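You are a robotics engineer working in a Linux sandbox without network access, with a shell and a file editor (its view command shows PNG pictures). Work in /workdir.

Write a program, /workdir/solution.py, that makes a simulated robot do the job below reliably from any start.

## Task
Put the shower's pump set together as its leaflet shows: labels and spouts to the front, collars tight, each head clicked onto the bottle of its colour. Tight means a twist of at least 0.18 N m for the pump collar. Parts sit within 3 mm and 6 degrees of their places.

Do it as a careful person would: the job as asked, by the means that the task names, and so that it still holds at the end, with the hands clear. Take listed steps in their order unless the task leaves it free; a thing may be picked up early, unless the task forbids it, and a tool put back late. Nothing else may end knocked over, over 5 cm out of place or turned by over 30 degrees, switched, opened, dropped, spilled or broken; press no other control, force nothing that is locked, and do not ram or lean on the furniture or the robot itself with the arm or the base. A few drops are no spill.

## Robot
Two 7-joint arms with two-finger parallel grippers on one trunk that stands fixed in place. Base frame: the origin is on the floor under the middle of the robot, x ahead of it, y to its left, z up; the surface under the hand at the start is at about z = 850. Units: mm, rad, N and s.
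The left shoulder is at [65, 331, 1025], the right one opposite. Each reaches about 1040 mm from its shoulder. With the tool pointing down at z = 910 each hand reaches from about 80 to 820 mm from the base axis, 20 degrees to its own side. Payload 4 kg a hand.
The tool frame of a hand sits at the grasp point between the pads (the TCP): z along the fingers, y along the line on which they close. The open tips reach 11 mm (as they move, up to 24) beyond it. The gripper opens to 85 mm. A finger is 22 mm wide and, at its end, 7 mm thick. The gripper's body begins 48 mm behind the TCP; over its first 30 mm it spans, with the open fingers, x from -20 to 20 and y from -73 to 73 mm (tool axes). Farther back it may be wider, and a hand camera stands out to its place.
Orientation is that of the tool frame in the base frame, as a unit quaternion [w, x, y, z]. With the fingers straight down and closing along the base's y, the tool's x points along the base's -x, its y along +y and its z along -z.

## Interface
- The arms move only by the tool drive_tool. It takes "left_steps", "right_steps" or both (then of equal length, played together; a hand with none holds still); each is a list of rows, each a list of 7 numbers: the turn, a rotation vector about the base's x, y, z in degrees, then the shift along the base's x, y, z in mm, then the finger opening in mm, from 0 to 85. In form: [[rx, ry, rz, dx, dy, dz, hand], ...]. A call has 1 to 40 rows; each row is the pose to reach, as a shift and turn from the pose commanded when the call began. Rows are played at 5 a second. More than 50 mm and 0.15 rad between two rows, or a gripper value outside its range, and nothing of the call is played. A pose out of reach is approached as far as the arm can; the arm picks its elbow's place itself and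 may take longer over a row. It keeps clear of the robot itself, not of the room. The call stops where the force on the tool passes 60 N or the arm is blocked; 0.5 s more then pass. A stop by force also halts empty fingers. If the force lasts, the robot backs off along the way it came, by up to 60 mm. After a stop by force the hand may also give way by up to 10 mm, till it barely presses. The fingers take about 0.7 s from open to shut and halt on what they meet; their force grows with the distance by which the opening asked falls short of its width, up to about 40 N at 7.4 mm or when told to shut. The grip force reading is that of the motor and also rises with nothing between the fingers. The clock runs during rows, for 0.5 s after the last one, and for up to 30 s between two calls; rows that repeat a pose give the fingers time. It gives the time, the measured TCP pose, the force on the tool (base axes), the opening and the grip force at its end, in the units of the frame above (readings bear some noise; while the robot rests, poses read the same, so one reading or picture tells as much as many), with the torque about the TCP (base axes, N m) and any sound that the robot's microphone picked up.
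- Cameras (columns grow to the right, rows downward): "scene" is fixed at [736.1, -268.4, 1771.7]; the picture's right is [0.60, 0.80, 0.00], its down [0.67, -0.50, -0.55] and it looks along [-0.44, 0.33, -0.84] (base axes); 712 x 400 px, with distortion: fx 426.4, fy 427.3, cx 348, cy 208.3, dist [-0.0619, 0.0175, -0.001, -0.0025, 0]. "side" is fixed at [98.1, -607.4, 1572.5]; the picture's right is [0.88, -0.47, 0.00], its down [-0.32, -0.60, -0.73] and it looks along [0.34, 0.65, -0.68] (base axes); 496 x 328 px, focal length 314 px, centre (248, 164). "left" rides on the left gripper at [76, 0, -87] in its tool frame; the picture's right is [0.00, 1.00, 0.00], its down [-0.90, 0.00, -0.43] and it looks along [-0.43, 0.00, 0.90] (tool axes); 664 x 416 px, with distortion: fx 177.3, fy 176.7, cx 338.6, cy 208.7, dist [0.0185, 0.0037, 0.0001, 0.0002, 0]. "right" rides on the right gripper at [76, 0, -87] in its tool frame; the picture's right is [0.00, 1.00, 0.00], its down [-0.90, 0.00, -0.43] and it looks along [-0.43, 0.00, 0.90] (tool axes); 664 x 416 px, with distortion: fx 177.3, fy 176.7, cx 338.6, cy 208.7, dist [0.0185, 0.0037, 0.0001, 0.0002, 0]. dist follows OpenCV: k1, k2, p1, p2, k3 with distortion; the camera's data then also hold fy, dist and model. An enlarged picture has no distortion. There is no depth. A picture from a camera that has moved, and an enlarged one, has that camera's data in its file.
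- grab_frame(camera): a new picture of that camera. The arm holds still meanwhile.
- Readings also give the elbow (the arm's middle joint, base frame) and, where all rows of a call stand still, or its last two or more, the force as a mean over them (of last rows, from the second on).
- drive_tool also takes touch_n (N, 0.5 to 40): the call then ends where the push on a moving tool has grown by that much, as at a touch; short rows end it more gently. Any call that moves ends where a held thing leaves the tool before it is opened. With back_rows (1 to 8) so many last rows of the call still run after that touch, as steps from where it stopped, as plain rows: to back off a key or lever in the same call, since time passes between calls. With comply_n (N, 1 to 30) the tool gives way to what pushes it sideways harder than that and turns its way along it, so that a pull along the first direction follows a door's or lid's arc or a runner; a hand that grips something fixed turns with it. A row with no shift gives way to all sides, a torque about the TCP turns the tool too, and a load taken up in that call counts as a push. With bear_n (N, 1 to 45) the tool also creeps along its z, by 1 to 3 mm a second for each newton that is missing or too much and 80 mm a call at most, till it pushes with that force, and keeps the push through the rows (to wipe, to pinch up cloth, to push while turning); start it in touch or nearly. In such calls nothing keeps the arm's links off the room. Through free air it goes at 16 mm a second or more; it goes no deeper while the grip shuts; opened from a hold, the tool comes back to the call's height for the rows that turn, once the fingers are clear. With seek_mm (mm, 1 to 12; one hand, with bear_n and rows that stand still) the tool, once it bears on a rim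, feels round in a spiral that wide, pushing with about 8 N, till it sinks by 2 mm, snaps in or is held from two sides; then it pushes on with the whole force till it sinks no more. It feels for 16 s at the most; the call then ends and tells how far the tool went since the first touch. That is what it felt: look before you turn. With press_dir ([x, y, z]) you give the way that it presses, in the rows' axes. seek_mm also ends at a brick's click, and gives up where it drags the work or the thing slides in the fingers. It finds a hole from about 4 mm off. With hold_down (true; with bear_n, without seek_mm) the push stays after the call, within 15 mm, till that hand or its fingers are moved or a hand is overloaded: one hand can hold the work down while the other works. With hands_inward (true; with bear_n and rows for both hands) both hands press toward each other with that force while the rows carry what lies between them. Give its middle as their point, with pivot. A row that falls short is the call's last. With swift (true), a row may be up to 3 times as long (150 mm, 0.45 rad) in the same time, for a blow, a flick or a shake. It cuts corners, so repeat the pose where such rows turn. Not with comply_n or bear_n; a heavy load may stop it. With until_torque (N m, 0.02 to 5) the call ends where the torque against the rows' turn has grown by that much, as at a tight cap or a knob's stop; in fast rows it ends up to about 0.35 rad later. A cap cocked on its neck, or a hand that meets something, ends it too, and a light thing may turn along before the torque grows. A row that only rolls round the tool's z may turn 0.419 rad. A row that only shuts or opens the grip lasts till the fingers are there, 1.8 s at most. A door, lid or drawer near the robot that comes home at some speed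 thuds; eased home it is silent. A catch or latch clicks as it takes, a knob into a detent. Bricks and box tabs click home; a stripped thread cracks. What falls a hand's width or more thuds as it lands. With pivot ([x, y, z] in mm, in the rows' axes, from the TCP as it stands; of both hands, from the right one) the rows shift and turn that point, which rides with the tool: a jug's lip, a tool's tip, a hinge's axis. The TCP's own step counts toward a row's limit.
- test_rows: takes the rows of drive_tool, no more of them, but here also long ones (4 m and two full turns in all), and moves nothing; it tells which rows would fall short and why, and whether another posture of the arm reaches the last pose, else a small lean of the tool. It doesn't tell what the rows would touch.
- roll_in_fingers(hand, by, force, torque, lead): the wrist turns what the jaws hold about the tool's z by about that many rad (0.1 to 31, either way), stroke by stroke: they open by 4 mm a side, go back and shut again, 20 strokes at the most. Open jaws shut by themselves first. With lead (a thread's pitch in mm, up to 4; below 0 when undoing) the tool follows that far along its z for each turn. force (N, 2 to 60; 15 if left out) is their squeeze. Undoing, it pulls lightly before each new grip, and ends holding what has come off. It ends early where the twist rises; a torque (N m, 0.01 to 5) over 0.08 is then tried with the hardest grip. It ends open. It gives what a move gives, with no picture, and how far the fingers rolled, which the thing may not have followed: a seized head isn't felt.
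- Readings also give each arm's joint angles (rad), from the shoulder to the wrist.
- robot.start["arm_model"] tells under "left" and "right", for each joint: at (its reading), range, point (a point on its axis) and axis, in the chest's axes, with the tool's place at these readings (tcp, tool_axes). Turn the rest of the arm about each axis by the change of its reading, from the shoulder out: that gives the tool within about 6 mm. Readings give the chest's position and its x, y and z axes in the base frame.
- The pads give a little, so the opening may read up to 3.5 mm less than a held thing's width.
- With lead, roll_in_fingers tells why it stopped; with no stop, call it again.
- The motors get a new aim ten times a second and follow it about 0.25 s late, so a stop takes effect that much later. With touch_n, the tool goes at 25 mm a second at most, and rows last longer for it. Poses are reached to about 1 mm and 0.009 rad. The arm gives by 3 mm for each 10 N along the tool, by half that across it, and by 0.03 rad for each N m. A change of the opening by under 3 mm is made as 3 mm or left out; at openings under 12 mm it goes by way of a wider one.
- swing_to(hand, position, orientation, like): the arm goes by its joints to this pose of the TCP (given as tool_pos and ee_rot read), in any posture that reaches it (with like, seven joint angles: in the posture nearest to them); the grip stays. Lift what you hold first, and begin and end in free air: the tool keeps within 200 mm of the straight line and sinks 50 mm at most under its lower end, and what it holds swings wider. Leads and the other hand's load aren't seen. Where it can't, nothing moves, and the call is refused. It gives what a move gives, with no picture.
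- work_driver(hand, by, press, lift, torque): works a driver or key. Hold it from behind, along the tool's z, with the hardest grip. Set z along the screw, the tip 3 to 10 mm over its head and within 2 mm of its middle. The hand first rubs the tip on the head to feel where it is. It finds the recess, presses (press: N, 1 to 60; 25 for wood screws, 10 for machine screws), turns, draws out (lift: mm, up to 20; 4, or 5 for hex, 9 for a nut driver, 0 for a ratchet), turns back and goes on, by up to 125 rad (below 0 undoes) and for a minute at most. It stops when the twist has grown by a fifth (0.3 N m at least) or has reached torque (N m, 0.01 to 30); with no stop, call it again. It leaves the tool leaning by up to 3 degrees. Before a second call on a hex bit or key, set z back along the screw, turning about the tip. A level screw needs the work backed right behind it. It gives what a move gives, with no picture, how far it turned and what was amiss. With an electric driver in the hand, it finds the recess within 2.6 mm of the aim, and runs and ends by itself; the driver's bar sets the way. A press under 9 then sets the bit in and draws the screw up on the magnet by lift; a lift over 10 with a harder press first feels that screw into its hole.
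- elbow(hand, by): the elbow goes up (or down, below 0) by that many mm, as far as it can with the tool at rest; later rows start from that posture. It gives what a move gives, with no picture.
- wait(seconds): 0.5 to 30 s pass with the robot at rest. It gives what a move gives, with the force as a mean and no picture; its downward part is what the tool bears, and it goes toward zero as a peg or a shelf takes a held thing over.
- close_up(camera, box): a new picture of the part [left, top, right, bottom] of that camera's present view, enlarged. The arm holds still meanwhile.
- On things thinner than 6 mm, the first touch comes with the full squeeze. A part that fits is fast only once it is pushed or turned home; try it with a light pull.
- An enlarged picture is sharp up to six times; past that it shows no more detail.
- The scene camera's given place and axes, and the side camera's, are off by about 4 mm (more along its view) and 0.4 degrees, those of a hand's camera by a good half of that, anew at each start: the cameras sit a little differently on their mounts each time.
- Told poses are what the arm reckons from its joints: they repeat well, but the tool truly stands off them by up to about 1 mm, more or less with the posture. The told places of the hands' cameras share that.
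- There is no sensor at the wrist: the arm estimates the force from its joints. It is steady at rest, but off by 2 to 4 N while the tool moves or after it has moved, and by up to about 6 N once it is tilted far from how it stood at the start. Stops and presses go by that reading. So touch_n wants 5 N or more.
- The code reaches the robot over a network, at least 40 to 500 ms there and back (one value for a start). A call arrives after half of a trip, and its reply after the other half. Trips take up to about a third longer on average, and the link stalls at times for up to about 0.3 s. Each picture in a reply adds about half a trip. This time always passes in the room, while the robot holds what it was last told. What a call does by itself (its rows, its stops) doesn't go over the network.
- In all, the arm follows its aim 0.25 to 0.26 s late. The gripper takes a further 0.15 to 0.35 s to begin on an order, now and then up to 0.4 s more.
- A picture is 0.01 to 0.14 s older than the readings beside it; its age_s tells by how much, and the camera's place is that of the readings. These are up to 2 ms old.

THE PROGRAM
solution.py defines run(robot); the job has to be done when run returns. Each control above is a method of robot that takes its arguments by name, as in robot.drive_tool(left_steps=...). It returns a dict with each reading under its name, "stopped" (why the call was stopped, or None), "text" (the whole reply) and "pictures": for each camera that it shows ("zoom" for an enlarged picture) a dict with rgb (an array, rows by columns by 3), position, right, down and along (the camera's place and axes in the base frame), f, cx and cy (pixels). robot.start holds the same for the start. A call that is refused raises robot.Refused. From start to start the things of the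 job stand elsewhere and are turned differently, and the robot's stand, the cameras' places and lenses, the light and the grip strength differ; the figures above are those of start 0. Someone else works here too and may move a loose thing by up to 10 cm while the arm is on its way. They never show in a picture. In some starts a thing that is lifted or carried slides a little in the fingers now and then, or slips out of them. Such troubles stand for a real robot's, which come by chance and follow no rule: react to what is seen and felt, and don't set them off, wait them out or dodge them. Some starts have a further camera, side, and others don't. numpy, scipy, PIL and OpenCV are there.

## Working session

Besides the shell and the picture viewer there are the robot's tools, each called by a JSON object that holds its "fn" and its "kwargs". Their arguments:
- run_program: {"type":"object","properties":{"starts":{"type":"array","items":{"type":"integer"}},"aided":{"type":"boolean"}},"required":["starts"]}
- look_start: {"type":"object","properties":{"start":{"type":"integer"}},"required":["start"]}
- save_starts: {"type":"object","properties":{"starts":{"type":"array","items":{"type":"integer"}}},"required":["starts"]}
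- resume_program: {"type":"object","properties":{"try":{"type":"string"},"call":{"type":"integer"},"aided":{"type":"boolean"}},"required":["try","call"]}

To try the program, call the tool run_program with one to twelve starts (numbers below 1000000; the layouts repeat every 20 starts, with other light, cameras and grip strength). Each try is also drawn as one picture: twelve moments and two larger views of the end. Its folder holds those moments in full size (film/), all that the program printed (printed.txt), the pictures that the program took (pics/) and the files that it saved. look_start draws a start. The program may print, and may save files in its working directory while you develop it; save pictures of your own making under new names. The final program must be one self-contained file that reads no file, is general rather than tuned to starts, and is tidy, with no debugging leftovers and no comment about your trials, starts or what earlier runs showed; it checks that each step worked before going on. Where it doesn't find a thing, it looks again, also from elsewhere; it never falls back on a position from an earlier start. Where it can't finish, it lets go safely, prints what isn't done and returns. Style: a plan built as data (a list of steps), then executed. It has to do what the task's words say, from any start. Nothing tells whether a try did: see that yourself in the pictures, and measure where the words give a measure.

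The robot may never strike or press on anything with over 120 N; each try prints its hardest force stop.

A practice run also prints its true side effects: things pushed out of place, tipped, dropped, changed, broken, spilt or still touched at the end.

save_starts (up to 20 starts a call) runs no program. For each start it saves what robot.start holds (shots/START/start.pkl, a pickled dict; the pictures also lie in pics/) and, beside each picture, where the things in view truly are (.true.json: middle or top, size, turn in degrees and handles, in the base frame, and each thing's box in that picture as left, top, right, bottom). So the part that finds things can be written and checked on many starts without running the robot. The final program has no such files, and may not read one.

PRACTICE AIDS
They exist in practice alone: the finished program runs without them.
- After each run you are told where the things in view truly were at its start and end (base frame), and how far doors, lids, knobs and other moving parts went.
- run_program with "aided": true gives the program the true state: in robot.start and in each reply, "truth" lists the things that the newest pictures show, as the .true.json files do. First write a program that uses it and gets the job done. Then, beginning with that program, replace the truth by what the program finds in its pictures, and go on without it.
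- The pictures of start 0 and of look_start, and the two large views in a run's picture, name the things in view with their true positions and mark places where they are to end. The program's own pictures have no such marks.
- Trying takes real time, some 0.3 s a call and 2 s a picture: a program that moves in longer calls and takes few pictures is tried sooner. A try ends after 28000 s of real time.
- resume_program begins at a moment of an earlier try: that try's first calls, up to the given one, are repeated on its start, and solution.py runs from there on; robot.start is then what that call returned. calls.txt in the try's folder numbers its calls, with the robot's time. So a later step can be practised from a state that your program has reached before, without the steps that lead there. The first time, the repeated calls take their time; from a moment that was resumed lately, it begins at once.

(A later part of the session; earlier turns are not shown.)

{"fn": "run_program", "kwargs": {"starts": [230,231,232,233,234,235,236,237,238,239]}}

```text
start 230: the program ran to its end; ended at 1367 s after 561 calls; force stops 0; side effects: none; picture: runs/047_start230/film.png
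truly, at the start (base frame, mm): shower caddy base middle [416.0, -26.0, 872.0], turned 168.0 degrees; pump barrel middle [401.0, 149.0, 910.0], turned -90.0 degrees; pump spring middle [335.0, -295.0, 866.0], turned -72.0 degrees; pump piston middle [333.0, -473.0, 877.0], turned 50.0 degrees; empty shampoo bottle middle [471.0, 225.0, 912.0], turned -109.0 degrees; pump barrel middle [400.0, 212.0, 910.0], turned -90.0 degrees; pump spring middle [288.0, -385.0, 866.0], turned -56.0 degrees; pump piston middle [292.0, -319.0, 877.0], turned 45.0 degrees; empty conditioner bottle middle [482.0, 326.0, 912.0], turned -90.0 degrees; pump barrel middle [401.0, 275.0, 910.0], turned -90.0 degrees; pump spring middle [533.0, -316.0, 861.0], turned -61.0 degrees; pump piston middle [368.0, -436.0, 877.0], turned -141.0 degrees; empty body wash bottle middle [482.0, 154.0, 912.0], turned -90.0 degrees; refill funnel middle [255.0, 184.0, 878.0], turned -23.0 degrees; bottle brush middle [322.0, 260.0, 908.0], turned -90.0 degrees; pump collar middle [414.0, -270.0, 865.0], turned -90.0 degrees
truly, at the end (base frame, mm): shower caddy base middle [416.0, -26.0, 872.0], turned 168.0 degrees; pump barrel middle [411.0, -49.0, 929.0], turned -83.0 degrees; pump spring middle [337.0, -33.0, 957.0], turned -91.0 degrees; pump piston middle [411.0, -49.0, 990.0], turned 52.0 degrees; empty shampoo bottle middle [486.0, -65.0, 925.0], turned 170.0 degrees; pump barrel middle [486.0, -65.0, 929.0], turned -93.0 degrees; pump spring middle [412.0, -49.0, 957.0], turned -45.0 degrees; pump piston middle [338.0, -34.0, 989.0], turned 62.0 degrees; empty conditioner bottle middle [411.0, -49.0, 925.0], turned 170.0 degrees; pump barrel middle [338.0, -33.0, 929.0], turned -96.0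 degrees; pump spring middle [487.0, -65.0, 957.0], turned -62.0 degrees; pump piston middle [486.0, -65.0, 990.0], turned -144.0 degrees; empty body wash bottle middle [337.0, -34.0, 925.0], turned 168.0 degrees; refill funnel middle [462.0, -1.0, 896.0], turned -122.0 degrees; bottle brush middle [378.0, 16.0, 921.0], turned -95.0 degrees; pump collar middle [411.0, -49.0, 981.0], turned 73.0 degrees

start 231: the program ran to its end; ended at 1387 s after 613 calls; force stops 0; side effects: none; picture: runs/047_start231/film.png
truly, at the start (base frame, mm): shower caddy base middle [401.0, 51.0, 872.0], turned 162.0 degrees; pump barrel middle [401.0, 299.0, 910.0], turned -90.0 degrees; pump spring middle [397.0, -331.0, 866.0], turned 39.0 degrees; pump piston middle [442.0, -297.0, 877.0], turned -27.0 degrees; empty shampoo bottle middle [469.0, 384.0, 912.0], turned -63.0 degrees; pump barrel middle [400.0, 361.0, 910.0], turned -90.0 degrees; pump spring middle [523.0, -73.0, 861.0], turned -98.0 degrees; pump piston middle [267.0, -71.0, 872.0], turned 59.0 degrees; empty conditioner bottle middle [482.0, 476.0, 912.0], turned -90.0 degrees; pump barrel middle [401.0, 424.0, 910.0], turned -90.0 degrees; pump spring middle [315.0, -326.0, 866.0], turned 128.0 degrees; pump piston middle [333.0, -129.0, 877.0], turned -110.0 degrees; empty body wash bottle middle [482.0, 304.0, 912.0], turned -90.0 degrees; refill funnel middle [367.0, 199.0, 878.0], turned -133.0 degrees; bottle brush middle [322.0, 410.0, 908.0], turned -90.0 degrees; pump collar middle [423.0, -120.0, 865.0], turned -90.0 degrees
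truly, at the end (base frame, mm): shower caddy base middle [401.0, 51.0, 872.0], turned 162.0 degrees; pump barrel middle [322.0, 52.0, 929.0], turned -78.0 degrees; pump spring middle [465.0, 4.0, 957.0], turned 62.0 degrees; pump piston middle [466.0, 4.0, 989.0], turned -26.0 degrees; empty shampoo bottle middle [466.0, 4.0, 925.0], turned 162.0 degrees; pump barrel middle [466.0, 4.0, 929.0], turned -92.0 degrees; pump spring middle [394.0, 29.0, 957.0], turned -128.0 degrees; pump piston middle [394.0, 28.0, 989.0], turned 56.0 degrees; empty conditioner bottle middle [394.0, 28.0, 925.0], turned 163.0 degrees; pump barrel middle [394.0, 28.0, 929.0], turned -68.0 degrees; pump spring middle [321.0, 51.0, 957.0], turned 159.0 degrees; pump piston middle [322.0, 53.0, 990.0], turned -106.0 degrees; empty body wash bottle middle [322.0, 52.0, 925.0], turned 162.0 degrees; refill funnel middle [450.0, 71.0, 896.0], turned 130.0 degrees; bottle brush middle [369.0, 97.0, 921.0], turned -90.0 degrees; pump collar middle [466.0, 4.0, 981.0], turned 86.0 degrees
Could not yet insert the collar of the orange bottle: the collar is no longer where it was.

start 232: the program ran to its end; ended at 1266 s after 592 calls; force stops 0; side effects: none; picture: runs/047_start232/film.png
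truly, at the start (base frame, mm): shower caddy base middle [409.0, -39.0, 872.0], turned -95.0 degrees; pump barrel middle [399.0, 160.0, 910.0], turned -90.0 degrees; pump spring middle [295.0, -298.0, 866.0], turned 9.0 degrees; pump piston middle [393.0, -222.0, 872.0], turned 34.0 degrees; empty shampoo bottle middle [480.0, 252.0, 912.0], turned -90.0 degrees; pump barrel middle [398.0, 222.0, 910.0], turned -90.0 degrees; pump spring middle [519.0, -221.0, 861.0], turned 124.0 degrees; pump piston middle [470.0, -253.0, 877.0], turned -176.0 degrees; empty conditioner bottle middle [479.0, 338.0, 912.0], turned -90.0 degrees; pump barrel middle [399.0, 286.0, 910.0], turned -90.0 degrees; pump spring middle [313.0, -441.0, 866.0], turned -118.0 degrees; pump piston middle [421.0, -480.0, 877.0], turned -112.0 degrees; empty body wash bottle middle [480.0, 166.0, 912.0], turned -90.0 degrees; refill funnel middle [275.0, 54.0, 878.0], turned 151.0 degrees; bottle brush middle [320.0, 271.0, 908.0], turned -90.0 degrees; pump collar middle [414.0, -270.0, 865.0], turned -90.0 degrees
truly, at the end (base frame, mm): shower caddy base middle [409.0, -39.0, 872.0], turned -95.0 degrees; pump barrel middle [426.0, -117.0, 929.0], turned -88.0 degrees; pump spring middle [433.0, -41.0, 957.0], turned 39.0 degrees; pump piston middle [439.0, 34.0, 989.0], turned 31.0 degrees; empty shampoo bottle middle [440.0, 34.0, 925.0], turned -95.0 degrees; pump barrel middle [433.0, -41.0, 929.0], turned -87.0 degrees; pump spring middle [426.0, -117.0, 957.0], turned 117.0 degrees; pump piston middle [426.0, -117.0, 989.0], turned -174.0 degrees; empty conditioner bottle middle [433.0, -41.0, 925.0], turned -94.0 degrees; pump barrel middle [439.0, 34.0, 929.0], turned -93.0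 degrees; pump spring middle [440.0, 35.0, 957.0], turned -106.0 degrees; pump piston middle [433.0, -41.0, 990.0], turned -101.0 degrees; empty body wash bottle middle [426.0, -117.0, 925.0], turned -94.0 degrees; refill funnel middle [378.0, 4.0, 896.0], turned 157.0 degrees; bottle brush middle [371.0, -82.0, 921.0], turned -175.0 degrees; pump collar middle [440.0, 34.0, 981.0], turned 99.0 degrees

start 233: the program ran to its end; ended at 1268 s after 579 calls; force stops 0; side effects: none; picture: runs/047_start233/film.png
truly, at the start (base frame, mm): shower caddy base middle [393.0, -119.0, 872.0], turned 78.0 degrees; pump barrel middle [351.0, 99.0, 910.0], turned -90.0 degrees; pump spring middle [309.0, -514.0, 866.0], turned 84.0 degrees; pump piston middle [443.0, -289.0, 877.0], turned -81.0 degrees; empty shampoo bottle middle [432.0, 190.0, 912.0], turned -90.0 degrees; pump barrel middle [350.0, 161.0, 910.0], turned -90.0 degrees; pump spring middle [482.0, -398.0, 861.0], turned 12.0 degrees; pump piston middle [449.0, -501.0, 877.0], turned 155.0 degrees; empty conditioner bottle middle [432.0, 276.0, 912.0], turned -90.0 degrees; pump barrel middle [351.0, 225.0, 910.0], turned -90.0 degrees; pump spring middle [388.0, -517.0, 866.0], turned -6.0 degrees; pump piston middle [279.0, -529.0, 877.0], turned 179.0 degrees; empty body wash bottle middle [432.0, 104.0, 912.0], turned -90.0 degrees; refill funnel middle [248.0, -47.0, 878.0], turned 88.0 degrees; bottle brush middle [272.0, 210.0, 908.0], turned -90.0 degrees; pump collar middle [363.0, -335.0, 865.0], turned -105.0 degrees
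truly, at the end (base frame, mm): shower caddy base middle [393.0, -119.0, 872.0], turned 78.0 degrees; pump barrel middle [386.0, -40.0, 929.0], turned -86.0 degrees; pump piston middle [370.0, -114.0, 990.0], turned -77.0 degrees; empty shampoo bottle middle [354.0, -188.0, 925.0], turned 79.0 degrees; pump barrel middle [369.0, -114.0, 929.0], turned -86.0 degrees; pump spring middle [385.0, -39.0, 957.0], turned 12.0 degrees; pump piston middle [354.0, -188.0, 989.0], turned 152.0 degrees; empty conditioner bottle middle [370.0, -114.0, 925.0], turned 79.0 degrees; pump barrel middle [354.0, -189.0, 929.0], turned -95.0 degrees; pump piston middle [386.0, -39.0, 989.0], turned -179.0 degrees; empty body wash bottle middle [385.0, -40.0, 925.0], turned 79.0 degrees; refill funnel middle [417.0, -166.0, 896.0], turned 60.0 degrees; bottle brush middle [435.0, -82.0, 921.0], turned -173.0 degrees; pump collar middle [370.0, -114.0, 981.0], turned 61.0 degrees; orange pump head middle [368.0, -191.0, 1012.0], turned 78.0 degrees; pump collar middle [354.0, -188.0, 981.0], turned 25.0 degrees

start 234: the program ran to its end; ended at 1258 s after 608 calls; force stops 0; side effects: none; picture: runs/047_start234/film.png
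truly, at the start (base frame, mm): shower caddy base middle [438.0, -10.0, 872.0], turned -78.0 degrees; pump barrel middle [451.0, 199.0, 910.0], turned -90.0 degrees; pump spring middle [484.0, -431.0, 866.0], turned 147.0 degrees; pump piston middle [371.0, -365.0, 877.0], turned -157.0 degrees; empty shampoo bottle middle [532.0, 290.0, 912.0], turned -90.0 degrees; pump barrel middle [450.0, 262.0, 910.0], turned -90.0 degrees; pump spring middle [529.0, -172.0, 861.0], turned -113.0 degrees; pump piston middle [584.0, -191.0, 872.0], turned 126.0 degrees; empty conditioner bottle middle [532.0, 376.0, 912.0], turned -90.0 degrees; pump barrel middle [451.0, 325.0, 910.0], turned -90.0 degrees; pump spring middle [406.0, -408.0, 866.0], turned 14.0 degrees; pump piston middle [495.0, -398.0, 877.0], turned 136.0 degrees; empty body wash bottle middle [532.0, 204.0, 912.0], turned -90.0 degrees; refill funnel middle [317.0, 234.0, 878.0], turned 170.0 degrees; bottle brush middle [372.0, 310.0, 908.0], turned -90.0 degrees; pump collar middle [464.0, -220.0, 865.0], turned -90.0 degrees
truly, at the end (base frame, mm): shower caddy base middle [438.0, -10.0, 872.0], turned -78.0 degrees; pump barrel middle [461.0, -5.0, 929.0], turned -74.0 degrees; pump spring middle [477.0, -79.0, 957.0], turned -170.0 degrees; pump piston middle [477.0, -78.0, 989.0], turned -135.0 degrees; empty shampoo bottle middle [445.0, 70.0, 925.0], turned -77.0 degrees; pump barrel middle [446.0, 70.0, 929.0], turned -95.0 degrees; pump spring middle [461.0, -5.0, 957.0], turned -89.0 degrees; pump piston middle [446.0, 70.0, 990.0], turned 129.0 degrees; empty conditioner bottle middle [462.0, -5.0, 925.0], turned -77.0 degrees; pump barrel middle [477.0, -78.0, 929.0], turned -82.0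 degrees; pump spring middle [446.0, 70.0, 957.0], turned 15.0 degrees; pump piston middle [462.0, -5.0, 990.0], turned 133.0 degrees; empty body wash bottle middle [477.0, -79.0, 925.0], turned -77.0 degrees; refill funnel middle [396.0, 23.0, 896.0], turned 165.0 degrees; bottle brush middle [414.0, -61.0, 921.0], turned -157.0 degrees; pump collar middle [445.0, 70.0, 981.0], turned 37.0 degrees
Could not yet insert the barrel of the green bottle: the left arm was stopped: stopped in row 5 (left hand): the held thing left the tool; the commanded pose is now the measured one.

start 235: the program ran to its end; ended at 3618 s after 1553 calls; force stops 0; side effects: none; picture: runs/047_start235/film.png
truly, at the start (base frame, mm): shower caddy base middle [379.0, 65.0, 872.0], turned 71.0 degrees; pump barrel middle [401.0, 249.0, 910.0], turned -90.0 degrees; pump spring middle [375.0, -379.0, 866.0], turned -31.0 degrees; pump piston middle [266.0, -227.0, 872.0], turned -141.0 degrees; empty shampoo bottle middle [482.0, 340.0, 912.0], turned -90.0 degrees; pump barrel middle [400.0, 311.0, 910.0], turned -90.0 degrees; pump spring middle [533.0, -155.0, 861.0], turned 156.0 degrees; pump piston middle [328.0, -253.0, 877.0], turned 175.0 degrees; empty conditioner bottle middle [482.0, 426.0, 912.0], turned -90.0 degrees; pump barrel middle [401.0, 374.0, 910.0], turned -90.0 degrees; pump spring middle [340.0, -319.0, 866.0], turned -59.0 degrees; pump piston middle [421.0, -207.0, 877.0], turned -168.0 degrees; empty body wash bottle middle [471.0, 261.0, 912.0], turned 80.0 degrees; refill funnel middle [269.0, 352.0, 878.0], turned -120.0 degrees; bottle brush middle [322.0, 360.0, 908.0], turned -90.0 degrees; pump collar middle [414.0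, -170.0, 865.0], turned -90.0 degrees
truly, at the end (base frame, mm): shower caddy base middle [379.0, 65.0, 872.0], turned 71.0 degrees; pump barrel middle [382.0, 145.0, 929.0], turned -112.0 degrees; pump spring middle [357.0, 73.0, 957.0], turned 100.0 degrees; pump piston middle [382.0, 145.0, 990.0], turned -143.0 degrees; empty shampoo bottle middle [331.0, 1.0, 925.0], turned 72.0 degrees; pump barrel middle [356.0, 73.0, 929.0], turned -86.0 degrees; pump spring middle [332.0, 2.0, 957.0], turned 173.0 degrees; pump piston middle [357.0, 73.0, 991.0], turned 176.0 degrees; empty conditioner bottle middle [357.0, 73.0, 925.0], turned 72.0 degrees; pump barrel middle [331.0, 2.0, 929.0], turned -87.0 degrees; pump spring middle [382.0, 145.0, 957.0], turned -56.0 degrees; pump piston middle [331.0, 2.0, 990.0], turned -159.0 degrees; empty body wash bottle middle [382.0, 144.0, 925.0], turned 71.0 degrees; refill funnel middle [269.0, 352.0, 878.0], turned -120.0 degrees; bottle brush middle [322.0, 360.0, 908.0], turned -90.0 degrees; pump collar middle [382.0, 144.0, 981.0], turned 74.0 degrees
Could not yet insert the spring of the green bottle: the right arm was stopped: stopped in row 3 (right hand): the held thing left the tool; the commanded pose is now the measured one.
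Could not yet insert the spring of the green bottle: the spring cannot be passed to the other hand.
Could not yet insert the spring of the green bottle: the spring is no longer where it was.
Could not yet insert the orange head of the orange bottle: the right arm was stopped: stopped in row 9 (right hand): the held thing left the tool; the commanded pose is now the measured one.
Could not yet insert the orange head of the orange bottle: the orange head was not found.
Could not yet insert the orange head of the orange bottle: the orange head was not found.
Could not yet insert the orange head of the orange bottle: the orange head was not found.
Could not yet insert the orange head of the orange bottle: the orange head was not found.
Could not yet insert the orange head of the orange bottle: the orange head was not found.
Could not yet insert the orange head of the orange bottle: the orange head was not found.
Could not yet insert the orange head of the orange bottle: the orange head was not found.
Could not yet insert the orange head of the orange bottle: the orange head was not found.
Could not yet insert the orange head of the orange bottle: the orange head was not found.
Could not yet insert the orange head of the orange bottle: the orange head was not found.
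Could not yet insert the orange head of the orange bottle: the orange head was not found.
Could not insert the orange head of the orange bottle. Not done: insert the orange head of the orange bottle; straighten the orange head of the orange bottle; click the orange head of the orange bottle; insert the green head of the green bottle; straighten the green head of the green bottle; click the green head of the green bottle; insert the blue head of the blue bottle; straighten the blue head of the blue bottle; click the blue head of the blue bottle; insert the brush; settle the brush; insert the funnel; settle the funnel.

start 236: the program ran to its end; ended at 1376 s after 633 calls; force stops 0; side effects: none; picture: runs/047_start236/film.png
truly, at the start (base frame, mm): shower caddy base middle [342.0, -66.0, 872.0], turned -177.0 degrees; pump barrel middle [344.0, 201.0, 910.0], turned -92.0 degrees; pump spring middle [324.0, -171.0, 861.0], turned -120.0 degrees; pump piston middle [235.0, -375.0, 877.0], turned 154.0 degrees; empty shampoo bottle middle [440.0, 308.0, 912.0], turned -6.0 degrees; pump barrel middle [346.0, 263.0, 910.0], turned -92.0 degrees; pump spring middle [315.0, -424.0, 866.0], turned 131.0 degrees; pump piston middle [280.0, -217.0, 877.0], turned -23.0 degrees; empty conditioner bottle middle [432.0, 375.0, 912.0], turned -92.0 degrees; pump barrel middle [349.0, 326.0, 910.0], turned -92.0 degrees; pump spring middle [484.0, -378.0, 861.0], turned -54.0 degrees; pump piston middle [272.0, -340.0, 877.0], turned 35.0 degrees; empty body wash bottle middle [425.0, 203.0, 912.0], turned -92.0 degrees; refill funnel middle [225.0, 178.0, 883.0], turned 82.0 degrees; bottle brush middle [269.0, 315.0, 908.0], turned -92.0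 degrees; pump collar middle [364.0, -220.0, 865.0], turned -90.0 degrees
truly, at the end (base frame, mm): shower caddy base middle [342.0, -66.0, 872.0], turned -177.0 degrees; pump barrel middle [268.0, -94.0, 929.0], turned -88.0 degrees; pump spring middle [269.0, -94.0, 957.0], turned -92.0 degrees; pump piston middle [268.0, -94.0, 989.0], turned 81.0 degrees; empty shampoo bottle middle [419.0, -85.0, 925.0], turned -175.0 degrees; pump barrel middle [419.0, -85.0, 929.0], turned -85.0 degrees; pump piston middle [420.0, -85.0, 989.0], turned -14.0 degrees; empty conditioner bottle middle [343.0, -90.0, 925.0], turned -175.0 degrees; pump barrel middle [344.0, -90.0, 929.0], turned -87.0 degrees; pump spring middle [344.0, -90.0, 957.0], turned -7.0 degrees; pump piston middle [344.0, -90.0, 989.0], turned 41.0 degrees; empty body wash bottle middle [268.0, -94.0, 925.0], turned -177.0 degrees; refill funnel middle [380.0, -30.0, 896.0], turned -13.0 degrees; bottle brush middle [295.0, -35.0, 921.0], turned -76.0 degrees; pump collar middle [343.0, -90.0, 981.0], turned 76.0 degrees; orange pump head middle [419.0, -71.0, 1012.0], turned -177.0 degrees
Could not yet insert the blue bottle: the left arm was stopped: stopped in row 5 (left hand): the held thing left the tool; the commanded pose is now the measured one.
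Could not yet insert the spring of the orange bottle: the right arm was stopped: stopped in row 4 (right hand): the held thing left the tool; the commanded pose is now the measured one.
Could not yet insert the brush: the left hand has lost what it held.

start 237: the program ran to its end; ended at 1315 s after 622 calls; force stops 0; side effects: none; picture: runs/047_start237/film.png
truly, at the start (base frame, mm): shower caddy base middle [532.0, 123.0, 872.0], turned 92.0 degrees; pump barrel middle [451.0, 299.0, 910.0], turned -90.0 degrees; pump spring middle [368.0, -252.0, 866.0], turned 83.0 degrees; pump piston middle [443.0, -314.0, 877.0], turned -47.0 degrees; empty shampoo bottle middle [532.0, 390.0, 912.0], turned -90.0 degrees; pump barrel middle [450.0, 361.0, 910.0], turned -90.0 degrees; pump spring middle [373.0, -90.0, 866.0], turned 24.0 degrees; pump piston middle [334.0, -288.0, 877.0], turned -123.0 degrees; empty conditioner bottle middle [532.0, 476.0, 912.0], turned -90.0 degrees; pump barrel middle [451.0, 424.0, 910.0], turned -90.0 degrees; pump spring middle [492.0, -298.0, 866.0], turned 178.0 degrees; pump piston middle [581.0, -340.0, 872.0], turned -118.0 degrees; empty body wash bottle middle [540.0, 318.0, 912.0], turned -173.0 degrees; refill funnel middle [366.0, 173.0, 878.0], turned 98.0 degrees; bottle brush middle [372.0, 410.0, 908.0], turned -90.0 degrees; pump collar middle [477.0, -114.0, 865.0], turned 81.0 degrees
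truly, at the end (base frame, mm): shower caddy base middle [532.0, 123.0, 872.0], turned 92.0 degrees; pump barrel middle [505.0, 198.0, 929.0], turned -95.0 degrees; pump spring middle [510.0, 45.0, 957.0], turned 70.0 degrees; pump piston middle [511.0, 46.0, 990.0], turned -47.0 degrees; empty shampoo bottle middle [510.0, 46.0, 925.0], turned 93.0 degrees; pump barrel middle [510.0, 46.0, 929.0], turned -84.0 degrees; pump spring middle [505.0, 197.0, 957.0], turned -4.0 degrees; pump piston middle [508.0, 121.0, 989.0], turned -113.0 degrees; empty conditioner bottle middle [508.0, 122.0, 925.0], turned 93.0 degrees; pump barrel middle [508.0, 122.0, 929.0], turned -88.0 degrees; pump spring middle [507.0, 121.0, 957.0], turned -178.0 degrees; pump piston middle [505.0, 198.0, 989.0], turned -101.0 degrees; empty body wash bottle middle [506.0, 198.0, 925.0], turned 92.0 degrees; refill funnel middle [566.0, 84.0, 896.0], turned 131.0 degrees; bottle brush middle [564.0, 169.0, 921.0], turned -173.0 degrees; pump collar middle [506.0, 198.0, 981.0], turned -96.0 degrees
Could not yet insert the spring of the orange bottle: the spring is no longer where it was.

start 238: the program ran to its end; ended at 1293 s after 597 calls; force stops 0; side effects: none; picture: runs/047_start238/film.png
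truly, at the start (base frame, mm): shower caddy base middle [499.0, -65.0, 872.0], turned -91.0 degrees; pump barrel middle [451.0, 149.0, 910.0], turned -90.0 degrees; pump spring middle [403.0, -470.0, 866.0], turned -46.0 degrees; pump piston middle [579.0, -225.0, 872.0], turned 152.0 degrees; empty shampoo bottle middle [532.0, 240.0, 912.0], turned -90.0 degrees; pump barrel middle [450.0, 212.0, 910.0], turned -90.0 degrees; pump spring middle [346.0, -328.0, 866.0], turned 85.0 degrees; pump piston middle [410.0, -499.0, 877.0], turned -64.0 degrees; empty conditioner bottle middle [518.0, 338.0, 912.0], turned 6.0 degrees; pump barrel middle [451.0, 274.0, 910.0], turned -90.0 degrees; pump spring middle [512.0, -220.0, 861.0], turned -155.0 degrees; pump piston middle [433.0, -333.0, 877.0], turned -99.0 degrees; empty body wash bottle middle [532.0, 154.0, 912.0], turned -90.0 degrees; refill funnel middle [348.0, 35.0, 878.0], turned 94.0 degrees; bottle brush middle [372.0, 260.0, 908.0], turned -90.0 degrees; pump collar middle [473.0, -293.0, 865.0], turned -90.0 degrees
truly, at the end (base frame, mm): shower caddy base middle [499.0, -65.0, 872.0], turned -91.0 degrees; pump barrel middle [524.0, -65.0, 929.0], turned -86.0 degrees; pump spring middle [524.0, 11.0, 957.0], turned -6.0 degrees; pump piston middle [521.0, -141.0, 989.0], turned 151.0 degrees; empty shampoo bottle middle [524.0, 11.0, 925.0], turned -90.0 degrees; pump barrel middle [524.0, 11.0, 929.0], turned -91.0 degrees; pump spring middle [524.0, -65.0, 957.0], turned 72.0 degrees; pump piston middle [524.0, -65.0, 989.0], turned -68.0 degrees; empty conditioner bottle middle [524.0, -65.0, 925.0], turned -91.0 degrees; pump barrel middle [521.0, -141.0, 929.0], turned -148.0 degrees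; pump spring middle [521.0, -141.0, 957.0], turned -97.0 degrees; pump piston middle [524.0, 11.0, 990.0], turned -97.0 degrees; empty body wash bottle middle [522.0, -141.0, 925.0], turned -90.0 degrees; refill funnel middle [466.0, -23.0, 896.0], turned 98.0 degrees; bottle brush middle [464.0, -109.0, 921.0], turned -172.0 degrees; pump collar middle [524.0, 11.0, 981.0], turned 102.0 degrees
Could not yet insert the green bottle: the left arm was stopped: stopped in row 5 (left hand): the held thing left the tool; the commanded pose is now the measured one.

start 239: the program ran to its end; ended at 1240 s after 583 calls; force stops 0; side effects: none; picture: runs/047_start239/film.png
truly, at the start (base frame, mm): shower caddy base middle [327.0, 61.0, 872.0], turned 9.0 degrees; pump barrel middle [351.0, 199.0, 910.0], turned -90.0 degrees; pump spring middle [275.0, -297.0, 866.0], turned 46.0 degrees; pump piston middle [380.0, -387.0, 877.0], turned 27.0 degrees; empty shampoo bottle middle [414.0, 278.0, 912.0], turned 109.0 degrees; pump barrel middle [350.0, 261.0, 910.0], turned -90.0 degrees; pump spring middle [234.0, -172.0, 861.0], turned -178.0 degrees; pump piston middle [216.0, -291.0, 872.0], turned 161.0 degrees; empty conditioner bottle middle [432.0, 376.0, 912.0], turned -90.0 degrees; pump barrel middle [351.0, 324.0, 910.0], turned -90.0 degrees; pump spring middle [465.0, -215.0, 866.0], turned -159.0 degrees; pump piston middle [319.0, -297.0, 877.0], turned 147.0 degrees; empty body wash bottle middle [432.0, 204.0, 912.0], turned -90.0 degrees; refill funnel middle [285.0, 195.0, 883.0], turned 8.0 degrees; bottle brush middle [272.0, 310.0, 908.0], turned -90.0 degrees; pump collar middle [364.0, -220.0, 865.0], turned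 -90.0 degrees
truly, at the end (base frame, mm): shower caddy base middle [327.0, 61.0, 872.0], turned 9.0 degrees; pump barrel middle [324.0, 85.0, 929.0], turned -92.0 degrees; pump spring middle [324.0, 85.0, 957.0], turned 84.0 degrees; pump piston middle [249.0, 74.0, 990.0], turned 34.0 degrees; empty shampoo bottle middle [248.0, 73.0, 925.0], turned 10.0 degrees; pump barrel middle [248.0, 73.0, 929.0], turned -83.0 degrees; pump spring middle [399.0, 97.0, 957.0], turned -177.0 degrees; pump piston middle [399.0, 97.0, 989.0], turned 160.0 degrees; empty conditioner bottle middle [323.0, 85.0, 925.0], turned 9.0 degrees; pump barrel middle [399.0, 97.0, 929.0], turned -95.0 degrees; pump spring middle [249.0, 72.0, 957.0], turned -171.0 degrees; pump piston middle [324.0, 85.0, 990.0], turned 145.0 degrees; empty body wash bottle middle [399.0, 97.0, 925.0], turned 9.0 degrees; refill funnel middle [292.0, 22.0, 896.0], turned -69.0 degrees; bottle brush middle [377.0, 34.0, 921.0], turned -70.0 degrees; pump collar middle [248.0, 73.0, 981.0], turned 40.0 degrees
```

```bash
cd /workdir; md5sum solution.py; ls runs | tail -12; cat runs/047_start235/printed.txt | tail -40; ls runs/047_start235/ runs/047_start235/pics | head -30; ls runs/047_start235/pics | wc -l
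```

```text
a2e3458e4d4ef447c572842d672242b8  solution.py
046_start228
046_start229
047_start230
047_start231
047_start232
047_start233
047_start234
047_start235
047_start236
047_start237
047_start238
047_start239
Could not yet insert the spring of the green bottle: the right arm was stopped: stopped in row 3 (right hand): the held thing left the tool; the commanded pose is now the measured one.
Could not yet insert the spring of the green bottle: the spring cannot be passed to the other hand.
Could not yet insert the spring of the green bottle: the spring is no longer where it was.
Could not yet insert the orange head of the orange bottle: the right arm was stopped: stopped in row 9 (right hand): the held thing left the tool; the commanded pose is now the measured one.
Could not yet insert the orange head of the orange bottle: the orange head was not found.
Could not yet insert the orange head of the orange bottle: the orange head was not found.
Could not yet insert the orange head of the orange bottle: the orange head was not found.
Could not yet insert the orange head of the orange bottle: the orange head was not found.
Could not yet insert the orange head of the orange bottle: the orange head was not found.
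Could not yet insert the orange head of the orange bottle: the orange head was not found.
Could not yet insert the orange head of the orange bottle: the orange head was not found.
Could not yet insert the orange head of the orange bottle: the orange head was not found.
Could not yet insert the orange head of the orange bottle: the orange head was not found.
Could not yet insert the orange head of the orange bottle: the orange head was not found.
Could not yet insert the orange head of the orange bottle: the orange head was not found.
Could not insert the orange head of the orange bottle. Not done: insert the orange head of the orange bottle; straighten the orange head of the orange bottle; click the orange head of the orange bottle; insert the green head of the green bottle; straighten the green head of the green bottle; click the green head of the green bottle; insert the blue head of the blue bottle; straighten the blue head of the blue bottle; click the blue head of the blue bottle; insert the brush; settle the brush; insert the funnel; settle the funnel.
runs/047_start235/:
calls.txt
film
film.png
pics
printed.txt
solution.py

runs/047_start235/pics:
000_left.json
000_left.png
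000_right.json
000_right.png
000_scene.json
000_scene.png
000_side.json
000_side.png
008_zoom.json
008_zoom.png
009_zoom.json
009_zoom.png
010_zoom.json
010_zoom.png
011_zoom.json
011_zoom.png
015_zoom.json
015_zoom.png
017_zoom.json
017_zoom.png
021_zoom.json
1312
```

```bash
cd /workdir; cat dev/ends.py
```

```text
import sys,glob
from PIL import Image,ImageDraw
F=sorted(glob.glob(f'/workdir/runs/{sys.argv[1]}_start*/film.png'))
W,H=640,230
S=Image.new('RGB',(W*3,H*((len(F)+2)//3)))
for i,f in enumerate(F):
    im=Image.open(f).convert('RGB'); im=im.crop((0,540,1280,1000)).resize((W,H),Image.LANCZOS); ImageDraw.Draw(im).text((4,H-14),f.split('/')[-2],fill=(255,0,255)); S.paste(im,(i%3*W,i//3*H))
S.save('/workdir/v/a.png')
```

```bash
cd /workdir; rm -f v/*.png; python dev/ends.py 047; grep -n "left the tool" runs/047_start235/calls.txt | cut -c1-250; wc -l runs/047_start235/calls.txt; head -5 runs/047_start235/calls.txt | cut -c1-250
```

```text
1553 runs/047_start235/calls.txt
1 1.1 s drive_tool
2 4.4 s drive_tool
3 7.6 s drive_tool
4 10.7 s drive_tool
5 13.9 s drive_tool
```

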